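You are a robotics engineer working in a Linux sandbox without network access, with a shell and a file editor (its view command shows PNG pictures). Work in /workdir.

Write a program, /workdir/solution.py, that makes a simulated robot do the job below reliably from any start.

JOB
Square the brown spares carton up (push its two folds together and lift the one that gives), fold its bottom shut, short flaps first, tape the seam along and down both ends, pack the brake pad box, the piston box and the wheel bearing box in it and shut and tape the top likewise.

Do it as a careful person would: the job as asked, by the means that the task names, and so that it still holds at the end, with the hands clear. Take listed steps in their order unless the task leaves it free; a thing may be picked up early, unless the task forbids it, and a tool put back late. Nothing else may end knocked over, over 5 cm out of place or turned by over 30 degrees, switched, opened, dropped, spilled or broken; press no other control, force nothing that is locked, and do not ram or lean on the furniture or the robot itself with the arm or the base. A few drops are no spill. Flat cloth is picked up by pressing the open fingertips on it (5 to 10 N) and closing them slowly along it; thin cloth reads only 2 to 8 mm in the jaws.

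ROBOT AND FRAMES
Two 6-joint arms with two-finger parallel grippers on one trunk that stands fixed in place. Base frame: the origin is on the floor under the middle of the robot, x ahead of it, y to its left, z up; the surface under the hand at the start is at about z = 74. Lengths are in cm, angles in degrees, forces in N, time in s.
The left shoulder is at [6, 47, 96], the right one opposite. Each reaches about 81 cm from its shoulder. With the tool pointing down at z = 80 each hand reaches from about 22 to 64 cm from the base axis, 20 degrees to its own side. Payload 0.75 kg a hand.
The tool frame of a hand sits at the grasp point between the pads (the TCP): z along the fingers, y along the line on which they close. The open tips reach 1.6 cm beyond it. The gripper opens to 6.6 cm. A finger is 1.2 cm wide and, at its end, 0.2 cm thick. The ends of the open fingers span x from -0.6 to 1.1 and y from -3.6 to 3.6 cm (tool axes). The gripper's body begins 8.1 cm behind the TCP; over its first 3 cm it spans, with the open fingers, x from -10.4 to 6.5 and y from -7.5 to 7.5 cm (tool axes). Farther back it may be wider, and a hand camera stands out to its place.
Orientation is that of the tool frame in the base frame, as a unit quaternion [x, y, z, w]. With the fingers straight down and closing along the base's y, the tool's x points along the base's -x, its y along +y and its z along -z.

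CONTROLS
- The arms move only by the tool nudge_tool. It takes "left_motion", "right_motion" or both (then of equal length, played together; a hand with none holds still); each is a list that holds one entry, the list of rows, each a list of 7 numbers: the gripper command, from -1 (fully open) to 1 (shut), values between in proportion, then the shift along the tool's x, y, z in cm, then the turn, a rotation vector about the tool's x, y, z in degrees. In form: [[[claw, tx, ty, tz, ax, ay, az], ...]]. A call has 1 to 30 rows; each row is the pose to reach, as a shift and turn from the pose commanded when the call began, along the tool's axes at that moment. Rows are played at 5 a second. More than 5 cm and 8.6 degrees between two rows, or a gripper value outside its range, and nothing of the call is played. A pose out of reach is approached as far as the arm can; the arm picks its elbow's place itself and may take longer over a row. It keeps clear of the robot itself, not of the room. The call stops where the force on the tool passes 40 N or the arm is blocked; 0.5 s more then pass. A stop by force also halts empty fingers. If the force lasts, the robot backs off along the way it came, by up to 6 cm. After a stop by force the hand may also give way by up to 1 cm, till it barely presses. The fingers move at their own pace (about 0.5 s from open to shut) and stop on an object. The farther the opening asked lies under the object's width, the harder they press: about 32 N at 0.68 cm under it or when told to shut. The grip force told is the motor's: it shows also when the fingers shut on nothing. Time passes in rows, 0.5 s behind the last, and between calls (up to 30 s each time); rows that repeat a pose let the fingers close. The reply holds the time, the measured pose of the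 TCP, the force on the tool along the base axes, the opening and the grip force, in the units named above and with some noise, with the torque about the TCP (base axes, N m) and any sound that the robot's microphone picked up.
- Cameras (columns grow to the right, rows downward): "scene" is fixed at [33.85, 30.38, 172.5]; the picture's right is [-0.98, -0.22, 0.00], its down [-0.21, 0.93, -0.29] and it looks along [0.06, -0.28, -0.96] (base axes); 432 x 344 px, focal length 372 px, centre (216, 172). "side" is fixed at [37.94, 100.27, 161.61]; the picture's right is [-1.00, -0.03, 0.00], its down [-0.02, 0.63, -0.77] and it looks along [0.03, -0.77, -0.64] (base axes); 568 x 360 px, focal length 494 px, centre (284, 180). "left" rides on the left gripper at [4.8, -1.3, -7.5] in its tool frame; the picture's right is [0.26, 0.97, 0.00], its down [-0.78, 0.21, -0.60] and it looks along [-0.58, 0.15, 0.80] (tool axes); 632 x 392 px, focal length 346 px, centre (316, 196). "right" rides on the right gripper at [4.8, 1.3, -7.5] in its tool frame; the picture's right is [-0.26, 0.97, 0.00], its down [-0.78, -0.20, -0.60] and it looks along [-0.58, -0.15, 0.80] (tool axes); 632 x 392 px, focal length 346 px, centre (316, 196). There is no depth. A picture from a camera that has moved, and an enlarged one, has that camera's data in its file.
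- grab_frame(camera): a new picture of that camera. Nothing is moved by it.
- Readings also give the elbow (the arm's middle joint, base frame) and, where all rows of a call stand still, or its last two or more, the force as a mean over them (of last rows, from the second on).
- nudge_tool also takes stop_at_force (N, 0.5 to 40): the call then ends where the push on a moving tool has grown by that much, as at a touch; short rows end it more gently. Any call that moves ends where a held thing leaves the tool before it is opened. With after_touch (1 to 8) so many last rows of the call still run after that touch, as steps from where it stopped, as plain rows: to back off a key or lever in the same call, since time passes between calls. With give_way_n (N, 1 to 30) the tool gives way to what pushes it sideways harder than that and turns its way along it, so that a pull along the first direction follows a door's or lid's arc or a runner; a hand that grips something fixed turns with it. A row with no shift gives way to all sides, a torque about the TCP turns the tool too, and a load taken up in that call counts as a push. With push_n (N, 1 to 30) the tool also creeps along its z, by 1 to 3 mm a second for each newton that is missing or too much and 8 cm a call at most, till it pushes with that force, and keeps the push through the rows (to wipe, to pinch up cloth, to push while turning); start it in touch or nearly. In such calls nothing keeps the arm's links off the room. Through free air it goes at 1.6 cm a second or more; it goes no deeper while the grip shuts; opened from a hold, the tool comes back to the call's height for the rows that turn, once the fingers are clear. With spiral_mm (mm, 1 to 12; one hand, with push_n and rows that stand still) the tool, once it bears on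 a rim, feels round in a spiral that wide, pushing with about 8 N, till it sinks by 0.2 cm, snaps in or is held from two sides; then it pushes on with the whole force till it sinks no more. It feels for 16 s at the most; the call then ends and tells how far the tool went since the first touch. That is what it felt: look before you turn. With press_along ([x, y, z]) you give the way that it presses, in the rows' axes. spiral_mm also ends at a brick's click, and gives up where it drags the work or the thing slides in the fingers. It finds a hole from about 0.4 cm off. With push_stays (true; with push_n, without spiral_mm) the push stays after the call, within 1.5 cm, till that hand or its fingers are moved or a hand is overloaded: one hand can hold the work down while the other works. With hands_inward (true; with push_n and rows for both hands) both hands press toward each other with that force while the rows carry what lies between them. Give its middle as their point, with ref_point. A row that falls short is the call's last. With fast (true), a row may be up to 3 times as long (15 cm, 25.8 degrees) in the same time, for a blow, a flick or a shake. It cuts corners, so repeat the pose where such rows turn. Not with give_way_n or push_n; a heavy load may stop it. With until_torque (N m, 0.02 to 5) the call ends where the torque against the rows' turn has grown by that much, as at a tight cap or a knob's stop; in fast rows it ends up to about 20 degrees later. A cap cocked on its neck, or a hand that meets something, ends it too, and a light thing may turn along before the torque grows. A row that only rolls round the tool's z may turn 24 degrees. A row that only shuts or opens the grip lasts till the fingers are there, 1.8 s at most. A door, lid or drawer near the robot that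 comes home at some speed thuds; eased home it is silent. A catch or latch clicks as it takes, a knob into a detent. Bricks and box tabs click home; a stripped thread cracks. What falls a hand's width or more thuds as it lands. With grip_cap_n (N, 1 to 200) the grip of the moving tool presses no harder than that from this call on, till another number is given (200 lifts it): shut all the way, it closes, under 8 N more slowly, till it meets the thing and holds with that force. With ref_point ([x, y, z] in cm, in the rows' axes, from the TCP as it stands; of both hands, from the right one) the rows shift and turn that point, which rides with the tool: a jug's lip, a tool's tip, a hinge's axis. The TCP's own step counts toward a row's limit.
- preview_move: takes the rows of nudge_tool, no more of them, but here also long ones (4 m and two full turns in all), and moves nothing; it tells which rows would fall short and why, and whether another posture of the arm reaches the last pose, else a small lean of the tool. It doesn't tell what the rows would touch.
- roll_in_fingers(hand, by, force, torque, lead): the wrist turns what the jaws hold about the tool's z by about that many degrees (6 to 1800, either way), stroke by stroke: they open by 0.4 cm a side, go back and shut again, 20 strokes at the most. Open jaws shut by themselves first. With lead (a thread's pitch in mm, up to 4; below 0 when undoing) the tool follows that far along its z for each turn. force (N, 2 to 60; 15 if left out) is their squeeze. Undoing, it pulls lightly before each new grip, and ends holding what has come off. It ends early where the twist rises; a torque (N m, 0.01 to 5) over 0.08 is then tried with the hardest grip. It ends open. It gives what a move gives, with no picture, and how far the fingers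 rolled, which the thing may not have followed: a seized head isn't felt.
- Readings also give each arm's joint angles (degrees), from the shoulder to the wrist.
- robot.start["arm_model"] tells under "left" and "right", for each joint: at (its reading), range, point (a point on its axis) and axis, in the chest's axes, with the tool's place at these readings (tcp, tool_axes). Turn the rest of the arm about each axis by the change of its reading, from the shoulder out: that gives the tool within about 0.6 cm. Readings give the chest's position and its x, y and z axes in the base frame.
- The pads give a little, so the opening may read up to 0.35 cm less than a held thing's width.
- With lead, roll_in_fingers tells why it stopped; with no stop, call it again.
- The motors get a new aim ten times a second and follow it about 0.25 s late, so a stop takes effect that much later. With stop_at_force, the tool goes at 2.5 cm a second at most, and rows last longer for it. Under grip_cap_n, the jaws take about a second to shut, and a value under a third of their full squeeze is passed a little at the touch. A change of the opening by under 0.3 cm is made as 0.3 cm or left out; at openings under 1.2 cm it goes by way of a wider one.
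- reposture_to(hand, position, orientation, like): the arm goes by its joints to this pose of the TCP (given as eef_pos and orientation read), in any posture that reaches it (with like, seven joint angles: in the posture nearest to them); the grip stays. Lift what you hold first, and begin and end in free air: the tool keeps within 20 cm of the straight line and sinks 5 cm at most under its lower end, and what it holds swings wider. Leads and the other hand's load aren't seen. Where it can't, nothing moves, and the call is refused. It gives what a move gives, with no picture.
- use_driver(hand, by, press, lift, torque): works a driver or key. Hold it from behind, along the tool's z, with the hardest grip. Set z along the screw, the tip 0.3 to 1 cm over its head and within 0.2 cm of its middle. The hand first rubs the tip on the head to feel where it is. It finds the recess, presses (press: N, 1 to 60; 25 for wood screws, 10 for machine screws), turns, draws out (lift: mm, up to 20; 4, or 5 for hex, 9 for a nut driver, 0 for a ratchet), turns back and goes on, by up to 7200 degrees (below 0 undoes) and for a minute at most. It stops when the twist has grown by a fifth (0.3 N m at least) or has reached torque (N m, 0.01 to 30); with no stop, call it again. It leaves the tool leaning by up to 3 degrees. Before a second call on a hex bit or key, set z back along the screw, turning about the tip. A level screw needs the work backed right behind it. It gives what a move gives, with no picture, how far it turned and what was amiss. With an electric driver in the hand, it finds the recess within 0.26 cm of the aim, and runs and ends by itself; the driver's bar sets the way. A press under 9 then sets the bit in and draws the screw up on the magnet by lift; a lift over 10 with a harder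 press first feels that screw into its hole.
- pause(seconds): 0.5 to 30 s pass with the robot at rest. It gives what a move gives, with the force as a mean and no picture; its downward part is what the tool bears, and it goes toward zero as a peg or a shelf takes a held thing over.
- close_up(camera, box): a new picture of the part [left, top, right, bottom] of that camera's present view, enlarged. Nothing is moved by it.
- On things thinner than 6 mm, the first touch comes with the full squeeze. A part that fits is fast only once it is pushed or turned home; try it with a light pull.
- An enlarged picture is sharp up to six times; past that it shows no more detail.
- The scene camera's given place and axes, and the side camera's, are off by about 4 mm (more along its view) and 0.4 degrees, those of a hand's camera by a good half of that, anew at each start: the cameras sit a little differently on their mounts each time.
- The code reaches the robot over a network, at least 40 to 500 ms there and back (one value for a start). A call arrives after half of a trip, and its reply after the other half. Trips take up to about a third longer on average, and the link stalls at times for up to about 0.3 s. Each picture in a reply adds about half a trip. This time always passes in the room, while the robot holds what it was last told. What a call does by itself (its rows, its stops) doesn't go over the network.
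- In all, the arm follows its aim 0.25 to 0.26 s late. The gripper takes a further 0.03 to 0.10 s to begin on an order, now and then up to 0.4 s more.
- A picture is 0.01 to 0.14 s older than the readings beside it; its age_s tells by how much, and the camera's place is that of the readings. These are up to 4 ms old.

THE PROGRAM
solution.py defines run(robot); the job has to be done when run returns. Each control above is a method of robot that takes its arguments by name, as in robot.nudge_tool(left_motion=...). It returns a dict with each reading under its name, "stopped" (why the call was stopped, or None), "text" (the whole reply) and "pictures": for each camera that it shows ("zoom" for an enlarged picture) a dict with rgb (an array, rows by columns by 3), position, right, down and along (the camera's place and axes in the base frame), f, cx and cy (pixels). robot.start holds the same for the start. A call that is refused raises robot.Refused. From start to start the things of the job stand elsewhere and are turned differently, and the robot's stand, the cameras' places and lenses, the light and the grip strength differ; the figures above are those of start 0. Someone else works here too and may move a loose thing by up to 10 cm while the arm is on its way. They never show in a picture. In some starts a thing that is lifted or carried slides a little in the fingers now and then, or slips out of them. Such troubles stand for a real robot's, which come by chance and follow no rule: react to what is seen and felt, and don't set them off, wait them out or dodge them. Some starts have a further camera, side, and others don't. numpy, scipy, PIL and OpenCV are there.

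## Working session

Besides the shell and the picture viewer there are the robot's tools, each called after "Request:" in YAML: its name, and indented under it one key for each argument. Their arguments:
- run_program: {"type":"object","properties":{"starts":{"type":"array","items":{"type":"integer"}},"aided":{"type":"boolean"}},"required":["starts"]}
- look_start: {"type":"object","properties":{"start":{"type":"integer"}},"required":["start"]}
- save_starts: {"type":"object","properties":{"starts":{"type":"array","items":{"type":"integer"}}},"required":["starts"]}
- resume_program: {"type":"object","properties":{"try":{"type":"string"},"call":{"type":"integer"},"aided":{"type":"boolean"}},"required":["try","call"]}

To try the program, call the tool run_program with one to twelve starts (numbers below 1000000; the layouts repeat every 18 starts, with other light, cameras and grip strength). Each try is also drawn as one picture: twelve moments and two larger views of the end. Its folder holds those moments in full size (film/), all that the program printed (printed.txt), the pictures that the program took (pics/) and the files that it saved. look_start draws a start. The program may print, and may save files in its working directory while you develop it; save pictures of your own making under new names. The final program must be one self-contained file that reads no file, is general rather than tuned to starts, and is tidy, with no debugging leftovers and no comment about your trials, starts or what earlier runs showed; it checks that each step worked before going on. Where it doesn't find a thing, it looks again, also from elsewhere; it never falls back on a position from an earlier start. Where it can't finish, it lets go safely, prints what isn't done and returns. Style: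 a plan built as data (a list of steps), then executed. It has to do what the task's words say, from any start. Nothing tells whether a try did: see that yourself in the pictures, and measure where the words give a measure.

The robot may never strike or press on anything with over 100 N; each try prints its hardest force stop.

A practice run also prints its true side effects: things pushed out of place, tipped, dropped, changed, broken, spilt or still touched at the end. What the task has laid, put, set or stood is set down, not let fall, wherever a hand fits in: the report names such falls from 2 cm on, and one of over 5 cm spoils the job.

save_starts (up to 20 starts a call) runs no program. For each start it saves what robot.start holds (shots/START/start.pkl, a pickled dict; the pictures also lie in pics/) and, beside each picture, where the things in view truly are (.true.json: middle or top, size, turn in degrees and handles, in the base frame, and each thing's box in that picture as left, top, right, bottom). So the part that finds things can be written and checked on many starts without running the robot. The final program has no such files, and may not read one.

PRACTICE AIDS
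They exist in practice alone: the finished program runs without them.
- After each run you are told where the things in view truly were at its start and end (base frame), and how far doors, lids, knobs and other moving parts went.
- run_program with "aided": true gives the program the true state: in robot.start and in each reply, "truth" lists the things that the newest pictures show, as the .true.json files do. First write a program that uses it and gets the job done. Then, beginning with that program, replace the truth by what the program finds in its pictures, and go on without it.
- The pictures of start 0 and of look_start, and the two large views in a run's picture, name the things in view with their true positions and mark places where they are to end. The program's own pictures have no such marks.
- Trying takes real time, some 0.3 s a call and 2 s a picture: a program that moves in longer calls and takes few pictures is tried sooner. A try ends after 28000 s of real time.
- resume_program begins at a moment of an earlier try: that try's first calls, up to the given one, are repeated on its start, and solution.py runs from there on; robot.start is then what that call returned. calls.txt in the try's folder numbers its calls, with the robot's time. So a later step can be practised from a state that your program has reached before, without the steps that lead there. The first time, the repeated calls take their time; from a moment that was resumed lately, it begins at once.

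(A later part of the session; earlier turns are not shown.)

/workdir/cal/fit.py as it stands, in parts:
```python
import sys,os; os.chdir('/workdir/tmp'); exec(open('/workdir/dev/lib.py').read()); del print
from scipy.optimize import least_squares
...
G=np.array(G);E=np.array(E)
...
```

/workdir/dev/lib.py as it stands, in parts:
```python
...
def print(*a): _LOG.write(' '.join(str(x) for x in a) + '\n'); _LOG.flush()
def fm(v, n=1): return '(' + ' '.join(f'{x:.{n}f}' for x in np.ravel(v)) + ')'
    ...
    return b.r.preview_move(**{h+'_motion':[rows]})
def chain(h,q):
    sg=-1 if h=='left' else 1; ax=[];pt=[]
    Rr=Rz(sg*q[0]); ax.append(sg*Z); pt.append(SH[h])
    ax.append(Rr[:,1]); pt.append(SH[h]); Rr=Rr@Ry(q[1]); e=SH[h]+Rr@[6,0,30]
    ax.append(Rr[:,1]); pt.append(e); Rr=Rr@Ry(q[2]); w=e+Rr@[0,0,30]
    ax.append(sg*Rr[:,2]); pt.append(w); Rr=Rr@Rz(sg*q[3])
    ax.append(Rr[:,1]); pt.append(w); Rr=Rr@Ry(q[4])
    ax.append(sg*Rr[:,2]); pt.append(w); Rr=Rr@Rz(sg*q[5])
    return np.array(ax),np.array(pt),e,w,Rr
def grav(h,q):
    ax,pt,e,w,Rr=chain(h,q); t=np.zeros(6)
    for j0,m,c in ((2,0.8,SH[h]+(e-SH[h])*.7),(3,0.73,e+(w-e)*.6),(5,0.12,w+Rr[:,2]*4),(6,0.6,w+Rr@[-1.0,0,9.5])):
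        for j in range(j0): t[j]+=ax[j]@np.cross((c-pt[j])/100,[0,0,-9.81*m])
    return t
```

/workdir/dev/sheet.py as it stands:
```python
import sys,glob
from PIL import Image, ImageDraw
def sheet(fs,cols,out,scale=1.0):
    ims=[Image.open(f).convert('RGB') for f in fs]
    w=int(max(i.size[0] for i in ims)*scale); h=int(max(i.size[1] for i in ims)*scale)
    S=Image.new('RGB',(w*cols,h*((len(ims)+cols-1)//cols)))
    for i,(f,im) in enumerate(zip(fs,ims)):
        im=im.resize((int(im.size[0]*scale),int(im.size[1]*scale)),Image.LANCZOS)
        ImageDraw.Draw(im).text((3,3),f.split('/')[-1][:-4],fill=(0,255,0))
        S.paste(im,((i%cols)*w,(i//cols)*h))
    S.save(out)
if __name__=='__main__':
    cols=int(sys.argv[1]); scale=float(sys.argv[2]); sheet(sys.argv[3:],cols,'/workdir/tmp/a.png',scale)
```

Request:
run_program:
  starts: [0,6]
  aided: true

```text
start 0: the program ran to its end; ended at 229 s after 127 calls; force stops 0; side effects: none; picture: runs/025_start0/film.png
truly, at the start (base frame, cm): brown spares carton middle [44.7, -6.8, 74.2], turned -95.0 degrees; brake pad box middle [35.7, 30.8, 75.5], turned -66.0 degrees; brown spares carton inside top [40.2, -6.5, 81.8], turned -95.0 degrees; piston box middle [56.8, 17.9, 76.6], turned -100.0 degrees; wheel bearing box middle [49.8, 30.1, 75.4], turned -20.0 degrees; brown spares carton left bottom flap middle [36.5, -3.1, 74.8], turned to 0.0 degrees (shut 90.0, open 0.0); brown spares carton front bottom flap middle [35.8, -6.1, 74.2], turned to 0.0 degrees (shut 90.0, open 0.0); brown spares carton left wall middle [44.9, -3.8, 74.8], turned to 2.0 degrees (shut 90.0, open 0.0); brown spares carton back bottom flap middle [34.5, -21.0, 75.1], turned to 0.0 degrees (shut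 90.0, open 0.0); brown spares carton back wall middle [43.3, -21.8, 75.1], turned to 178.0 degrees (shut 90.0, open 0.0); brown spares carton left top flap middle [53.4, -4.6, 74.8], turned to 0.0 degrees (shut 90.0, open 0.0); brown spares carton front top flap middle [53.5, -7.6, 74.2], turned to 0.0 degrees (shut 90.0, open 0.0); brown spares carton back top flap middle [52.2, -22.6, 75.1], turned to 0.0 degrees (shut 90.0, open 0.0); leaflet middle [71.5, -12.5, 87.3], turned -109.0 degrees
truly, at the end (base frame, cm): brown spares carton middle [44.7, -6.8, 74.2], turned -95.0 degrees; brake pad box middle [35.7, 30.8, 75.5], turned -66.0 degrees; brown spares carton inside top [40.2, -6.5, 81.8], turned -95.0 degrees; piston box middle [56.8, 17.9, 76.6], turned -100.0 degrees; wheel bearing box middle [49.8, 30.1, 75.4], turned -20.0 degrees; brown spares carton back bottom flap middle [34.5, -21.0, 75.1], turned to 0.0 degrees (shut 90.0, open 0.0); brown spares carton back wall middle [43.3, -21.8, 75.1], turned to 178.0 degrees (shut 90.0, open 0.0); red tape gun middle [44.4, -43.5, 76.9], turned 0.0 degrees; brown spares carton back top flap middle [52.2, -22.6, 75.1], turned to 0.0 degrees (shut 90.0, open 0.0); brown spares carton left bottom flap middle [36.5, -3.1, 74.8], turned to 0.0 degrees (shut 90.0, open 0.0); brown spares carton front bottom flap middle [35.8, -6.1, 74.2], turned to 0.0 degrees (shut 90.0, open 0.0); brown spares carton left wall middle [44.9, -3.8, 74.8], turned to 2.0 degrees (shut 90.0, open 0.0); brown spares carton front top flap middle [53.5, -7.6, 74.2], turned to 0.0 degrees (shut 90.0, open 0.0); brown spares carton left top flap middle [53.4, -4.6, 74.8], turned to 0.0 degrees (shut 90.0, open 0.0); leaflet middle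 [71.5, -12.5, 87.3], turned -109.0 degrees
truly, parts that move: brown spares carton left bottom flap turns from 90 (shut) to 0 (open) degrees: 0 at the start, 0 to 0 on the way, 0 at the end; brown spares carton front bottom flap turns from 90 (shut) to 0 (open) degrees: 0 at the start, 0 to 0 on the way, 0 at the end; brown spares carton left wall turns from 90 (shut) to 0 (open) degrees: 2 at the start, 2 to 2 on the way, 2 at the end; brown spares carton back bottom flap turns from 90 (shut) to 0 (open) degrees: 0 at the start, 0 to 0 on the way, 0 at the end; brown spares carton back wall turns from 90 (shut) to 0 (open) degrees: 178 at the start, 178 to 178 on the way, 178 at the end; brown spares carton left top flap turns from 90 (shut) to 0 (open) degrees: 0 at the start, 0 to 0 on the way, 0 at the end; brown spares carton front top flap turns from 90 (shut) to 0 (open) degrees: 0 at the start, 0 to 0 on the way, 0 at the end; brown spares carton back top flap turns from 90 (shut) to 0 (open) degrees: 0 at the start, 0 to 0 on the way, 0 at the end

start 6: the program ran to its end; ended at 206 s after 127 calls; force stops 0; side effects: none; picture: runs/025_start6/film.png
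truly, at the start (base frame, cm): brown spares carton middle [38.6, -24.8, 74.2], turned -87.0 degrees; brake pad box middle [33.4, 3.3, 75.5], turned 171.0 degrees; brown spares carton inside top [34.1, -25.0, 81.8], turned -87.0 degrees; piston box middle [45.3, 0.6, 76.6], turned -82.0 degrees; wheel bearing box middle [54.9, -2.2, 75.4], turned -18.0 degrees; brown spares carton back wall middle [39.3, -39.8, 75.1], turned to 178.0 degrees (shut 90.0, open 0.0); brown spares carton back bottom flap middle [30.4, -40.2, 75.1], turned to 0.0 degrees (shut 90.0, open 0.0); brown spares carton back top flap middle [48.1, -39.3, 75.1], turned to 0.0 degrees (shut 90.0, open 0.0); brown spares carton front bottom flap middle [29.7, -25.2, 74.2], turned to 0.0 degrees (shut 90.0, open 0.0); brown spares carton left bottom flap middle [29.9, -22.2, 74.8], turned to 0.0 degrees (shut 90.0, open 0.0); brown spares carton left wall middle [38.4, -21.8, 74.8], turned to 2.0 degrees (shut 90.0, open 0.0); brown spares carton front top flap middle [47.4, -24.4, 74.2], turned to 0.0 degrees (shut 90.0, open 0.0); brown spares carton left top flap middle [46.9, -21.4, 74.8], turned to 0.0 degrees (shut 90.0, open 0.0); red tape gun middle [49.4, -63.5, 76.9], turned 0.0 degrees
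truly, at the end (base frame, cm): brown spares carton middle [38.6, -24.8, 74.2], turned -87.0 degrees; brake pad box middle [33.4, 3.3, 75.5], turned 171.0 degrees; brown spares carton inside top [34.1, -25.0, 81.8], turned -87.0 degrees; piston box middle [45.3, 0.6, 76.6], turned -82.0 degrees; wheel bearing box middle [54.9, -2.2, 75.4], turned -18.0 degrees; brown spares carton back wall middle [39.3, -39.8, 75.1], turned to 178.0 degrees (shut 90.0, open 0.0); brown spares carton left wall middle [38.4, -21.8, 74.8], turned to 2.0 degrees (shut 90.0, open 0.0); brown spares carton back bottom flap middle [30.4, -40.2, 75.1], turned to 0.0 degrees (shut 90.0, open 0.0); brown spares carton front bottom flap middle [29.7, -25.2, 74.2], turned to 0.0 degrees (shut 90.0, open 0.0); brown spares carton left bottom flap middle [29.9, -22.2, 74.8], turned to 0.0 degrees (shut 90.0, open 0.0); brown spares carton back top flap middle [48.1, -39.3, 75.1], turned to 0.0 degrees (shut 90.0, open 0.0); brown spares carton front top flap middle [47.4, -24.4, 74.2], turned to 0.0 degrees (shut 90.0, open 0.0); brown spares carton left top flap middle [46.9, -21.4, 74.8], turned to 0.0 degrees (shut 90.0, open 0.0); red tape gun middle [49.4, -63.5, 76.9], turned 0.0 degrees
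truly, parts that move: brown spares carton back wall turns from 90 (shut) to 0 (open) degrees: 178 at the start, 178 to 178 on the way, 178 at the end; brown spares carton back bottom flap turns from 90 (shut) to 0 (open) degrees: 0 at the start, 0 to 0 on the way, 0 at the end; brown spares carton back top flap turns from 90 (shut) to 0 (open) degrees: 0 at the start, 0 to 0 on the way, 0 at the end; brown spares carton front bottom flap turns from 90 (shut) to 0 (open) degrees: 0 at the start, 0 to 0 on the way, 0 at the end; brown spares carton left bottom flap turns from 90 (shut) to 0 (open) degrees: 0 at the start, 0 to 0 on the way, 0 at the end; brown spares carton left wall turns from 90 (shut) to 0 (open) degrees: 2 at the start, 2 to 2 on the way, 2 at the end; brown spares carton front top flap turns from 90 (shut) to 0 (open) degrees: 0 at the start, 0 to 0 on the way, 0 at the end; brown spares carton left top flap turns from 90 (shut) to 0 (open) degrees: 0 at the start, 0 to 0 on the way, 0 at the end
```

```bash
cd /workdir && ls runs | tail -2; cat runs/02[56]*/log.txt | cut -c1-200; python3 - <<'EOF'
s=open('/workdir/cal/fit.py').read()
open('/workdir/dev/lib.py','a').write(s[s.index('def chain'):s.index('Q=[];')])
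EOF
cat > cal/trk.py <<'EOF'
import sys,os; os.chdir('/workdir/tmp'); exec(open('/workdir/dev/lib.py').read()); del print
import cv2
im=np.full((600,1500,3),255,np.uint8)
for ri,f in enumerate(sorted(glob.glob('/workdir/runs/*/trk.pkl'))):
  D=pickle.load(open(f,'rb'))
  for h in ('left','right'):
    d=[x for x in D if x[0]==h]; G=np.array([grav(h,x[3]) for x in d]); E=np.array([x[5]-x[3] for x in d]); V=np.array([x[5]-x[4] for x in d]); N=np.array([x[1] for x in d])
    o=f[14:24]+h[0]
    for j in range(6):
        m=np.abs(V[:,j])>0.1; A=np.c_[G[m,j],-np.sign(V[m,j]),-np.sign(V[m,j])*np.abs(G[m,j])]
        x=np.linalg.lstsq(A,E[m,j],rcond=None)[0]; o+=f' |{fm(x,2)} r{np.std(E[m,j]-A@x):.2f}'
        for v,e,n in zip(V[:,j],E[:,j],N):
            cv2.circle(im,(int(j*250+125+v*25),int(ri*300+200-e*80)),2,(255,0,0) if h=='left' else (0,0,255),-1)
        cv2.line(im,(j*250+10,ri*300+200),(j*250+240,ri*300+200),(0,0,0)); cv2.line(im,(j*250+125,ri*300+40),(j*250+125,ri*300+280),(0,0,0))
    print(o)
cv2.imwrite('a.png',im)
EOF
python3 cal/trk.py
```

```text
025_start0
025_start6
025_start0l |(0.00 0.15 0.00) r0.13 |(0.15 0.10 0.07) r0.28 |(0.14 0.41 -0.04) r0.20 |(0.80 0.14 0.01) r0.15 |(0.42 0.18 -0.10) r0.16 |(-0.03 0.11 -2.61) r0.24
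025_start0r |(0.00 0.14 0.00) r0.16 |(0.17 0.28 0.06) r0.25 |(0.14 0.73 -0.12) r0.23 |(0.71 -0.01 0.53) r0.26 |(0.41 0.19 -0.08) r0.22 |(4.05 0.02 0.81) r0.32
025_start6l |(0.00 0.14 0.00) r0.13 |(0.18 0.23 0.05) r0.26 |(0.14 0.92 -0.18) r0.20 |(0.72 0.13 0.32) r0.16 |(0.21 0.19 -0.12) r0.16 |(-0.02 0.12 -3.38) r0.23
025_start6r |(0.00 0.13 0.00) r0.18 |(0.18 0.22 0.06) r0.13 |(0.12 0.54 -0.07) r0.24 |(0.53 0.05 0.46) r0.28 |(0.35 0.23 -0.11) r0.20 |(4.68 0.10 -1.60) r0.32
```

View /workdir/tmp/a.png

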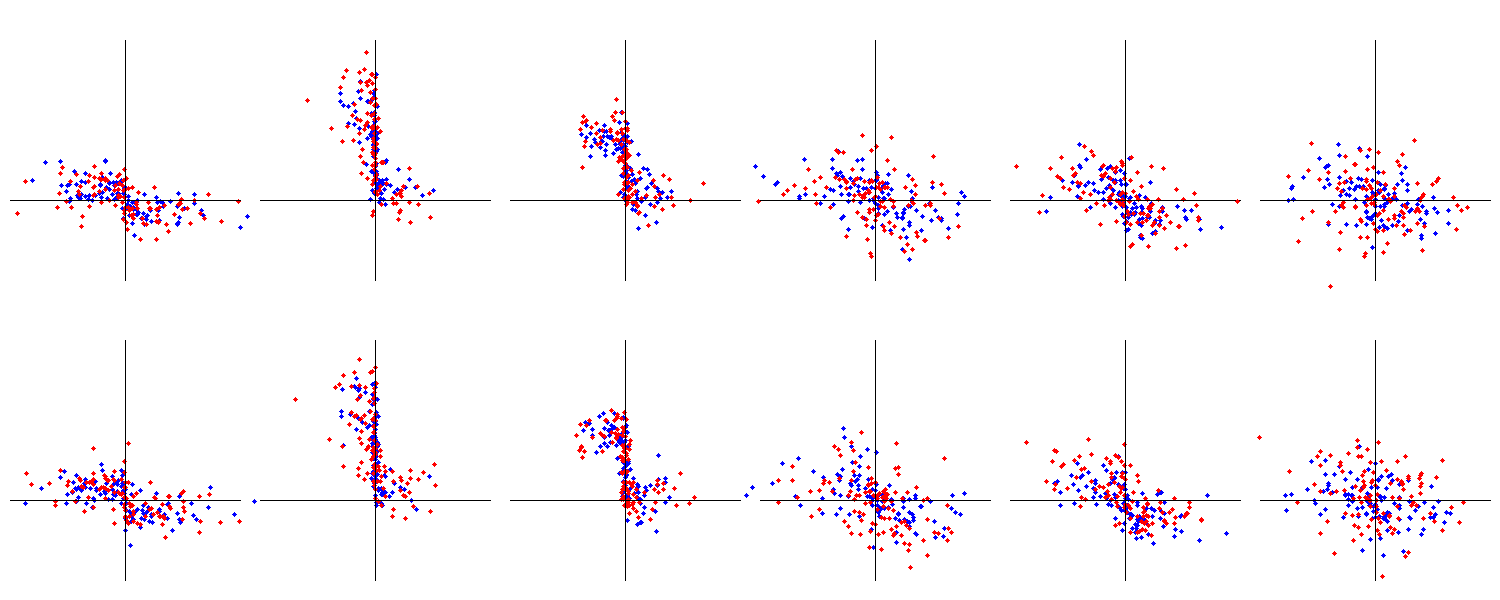

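```bash
cd /workdir && cat > cal/trk2.py <<'EOF'
import sys,os; os.chdir('/workdir/tmp'); exec(open('/workdir/dev/lib.py').read()); del print
for ri,f in enumerate(sorted(glob.glob('/workdir/runs/*/trk.pkl'))):
  D=pickle.load(open(f,'rb'))
  for h in ('left','right'):
    d=[x for x in D if x[0]==h]; G=np.array([grav(h,x[3]) for x in d]); E=np.array([x[5]-x[3] for x in d]); V=np.array([x[5]-x[4] for x in d]); N=np.array([x[1] for x in d])
    grp=np.arange(len(d))//12; o=f[14:24]+h[0]
    for j in range(6):
        m=np.abs(V[:,j])>0.1; A=np.c_[-np.sign(V[m,j]),-np.sign(V[m,j])*np.abs(G[m,j])*(j==1),np.eye(9)[grp[m]]]
        x=np.linalg.lstsq(A,E[m,j],rcond=None)[0]; o+=f' |{fm(x[:2],2)} r{np.std(E[m,j]-A@x):.2f} g{np.std(x[2:]):.2f}'
    print(o)
d=[x for x in D if x[0]=='left'][12:30]
for x in d: print(x[1],'dcmd',fm(x[3]-x[2],2),'moved',fm(x[5]-x[4],2),'err',fm(x[5]-x[3],2))
EOF
python3 cal/trk2.py
```

```text
025_start0l |(0.15 -0.00) r0.11 g0.05 |(0.13 0.07) r0.26 g0.13 |(0.29 -0.00) r0.18 g0.10 |(0.15 0.00) r0.15 g0.16 |(0.17 0.00) r0.15 g0.09 |(0.09 0.00) r0.23 g0.07
025_start0r |(0.13 -0.00) r0.15 g0.06 |(0.25 0.06) r0.24 g0.26 |(0.34 -0.00) r0.22 g0.05 |(0.07 0.00) r0.26 g0.17 |(0.17 0.00) r0.21 g0.12 |(0.03 -0.00) r0.31 g0.14
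025_start6l |(0.14 -0.00) r0.12 g0.04 |(0.23 0.05) r0.25 g0.17 |(0.35 0.00) r0.20 g0.09 |(0.17 0.00) r0.16 g0.14 |(0.18 0.00) r0.16 g0.05 |(0.08 0.00) r0.22 g0.06
025_start6r |(0.13 0.00) r0.17 g0.05 |(0.21 0.07) r0.12 g0.28 |(0.32 -0.00) r0.24 g0.09 |(0.12 0.00) r0.28 g0.14 |(0.20 -0.00) r0.19 g0.09 |(0.07 -0.00) r0.31 g0.14
6 dcmd (0.24 1.15 0.12 0.67 -2.80 -1.88) moved (0.21 1.03 -0.04 0.58 -2.57 -2.00) err (-0.16 0.15 0.51 0.18 0.10 -0.12)
3 dcmd (1.06 -2.09 -1.66 -3.39 0.85 0.03) moved (1.04 -0.82 -1.29 -3.05 0.51 0.19) err (-0.18 1.42 0.88 0.52 -0.24 0.04)
6 dcmd (0.01 -0.06 0.73 2.30 0.73 2.15) moved (0.26 -0.03 -0.10 1.53 0.86 2.28) err (0.07 1.45 0.05 -0.25 -0.11 0.17)
3 dcmd (-1.78 0.95 0.93 0.08 1.10 -0.78) moved (-1.59 0.01 0.79 0.31 1.29 -0.70) err (0.26 0.51 -0.09 -0.02 0.07 0.25)
1 dcmd (1.44 -0.87 -0.98 1.73 0.87 -0.01) moved (1.27 -0.05 0.01 1.53 0.54 -0.22) err (0.08 1.33 0.90 -0.21 -0.27 0.04)
6 dcmd (-0.24 -0.69 -0.77 -1.59 -3.21 1.28) moved (-0.16 -0.63 -0.71 -0.91 -2.71 1.00) err (0.16 1.39 0.97 0.47 0.23 -0.24)
6 dcmd (-1.74 0.61 0.71 1.60 2.88 0.55) moved (-1.93 -0.06 0.03 1.16 2.26 0.59) err (-0.02 0.72 0.28 0.02 -0.40 -0.21)
3 dcmd (1.01 0.84 1.07 0.01 -0.56 -0.33) moved (0.89 0.05 1.34 0.04 -0.39 0.12) err (-0.14 -0.07 0.56 0.05 -0.23 0.24)
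6 dcmd (0.90 0.52 -1.98 -4.09 -1.61 -3.19) moved (0.79 0.79 -1.68 -3.69 -1.17 -3.56) err (-0.24 0.20 0.86 0.45 0.21 -0.13)
3 dcmd (-2.15 -0.84 1.99 3.60 1.03 1.52) moved (-1.88 0.05 1.31 3.05 0.47 1.41) err (0.03 1.10 0.18 -0.10 -0.35 -0.24)
3 dcmd (0.96 0.30 -0.16 -0.89 0.68 0.69) moved (0.76 -0.07 0.13 -0.66 0.79 0.97) err (-0.17 0.72 0.48 0.13 -0.24 0.04)
1 dcmd (0.29 0.09 0.09 -0.02 -0.44 0.29) moved (0.25 -0.02 0.03 0.04 -0.06 0.25) err (-0.20 0.61 0.42 0.20 0.14 -0.00)
3 dcmd (-0.14 -0.48 0.48 -1.50 -2.40 -0.14) moved (-0.04 0.04 0.10 -1.23 -1.84 -0.35) err (0.02 0.62 -0.26 0.79 0.11 -0.16)
3 dcmd (-0.09 0.33 -0.17 1.96 2.54 -0.08) moved (0.02 0.01 0.23 1.16 1.97 0.02) err (0.13 0.30 0.14 -0.02 -0.46 -0.06)
3 dcmd (-0.76 0.39 -1.28 -1.69 -1.02 1.70) moved (-0.77 0.39 -0.62 -1.42 -0.57 1.63) err (0.13 0.31 0.80 0.25 -0.01 -0.13)
3 dcmd (-0.16 -0.18 -0.04 0.57 1.07 -3.53) moved (-0.09 0.05 -0.32 0.40 0.81 -3.32) err (0.20 0.54 0.52 0.07 -0.27 0.07)
6 dcmd (-0.67 -1.72 0.56 -1.53 0.14 2.49) moved (-0.78 -0.74 0.07 -0.93 0.22 2.20) err (0.09 1.52 0.03 0.67 -0.18 -0.22)
6 dcmd (-0.18 3.41 -0.99 3.72 -1.46 -1.27) moved (-0.07 2.19 -0.35 3.10 -1.19 -0.91) err (0.20 0.29 0.68 0.06 0.09 0.15)
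```

```bash
cd /workdir
python3 dev/sheet.py 2 1 runs/005_start14/g[1-6].png
```

```text
(no output)
```

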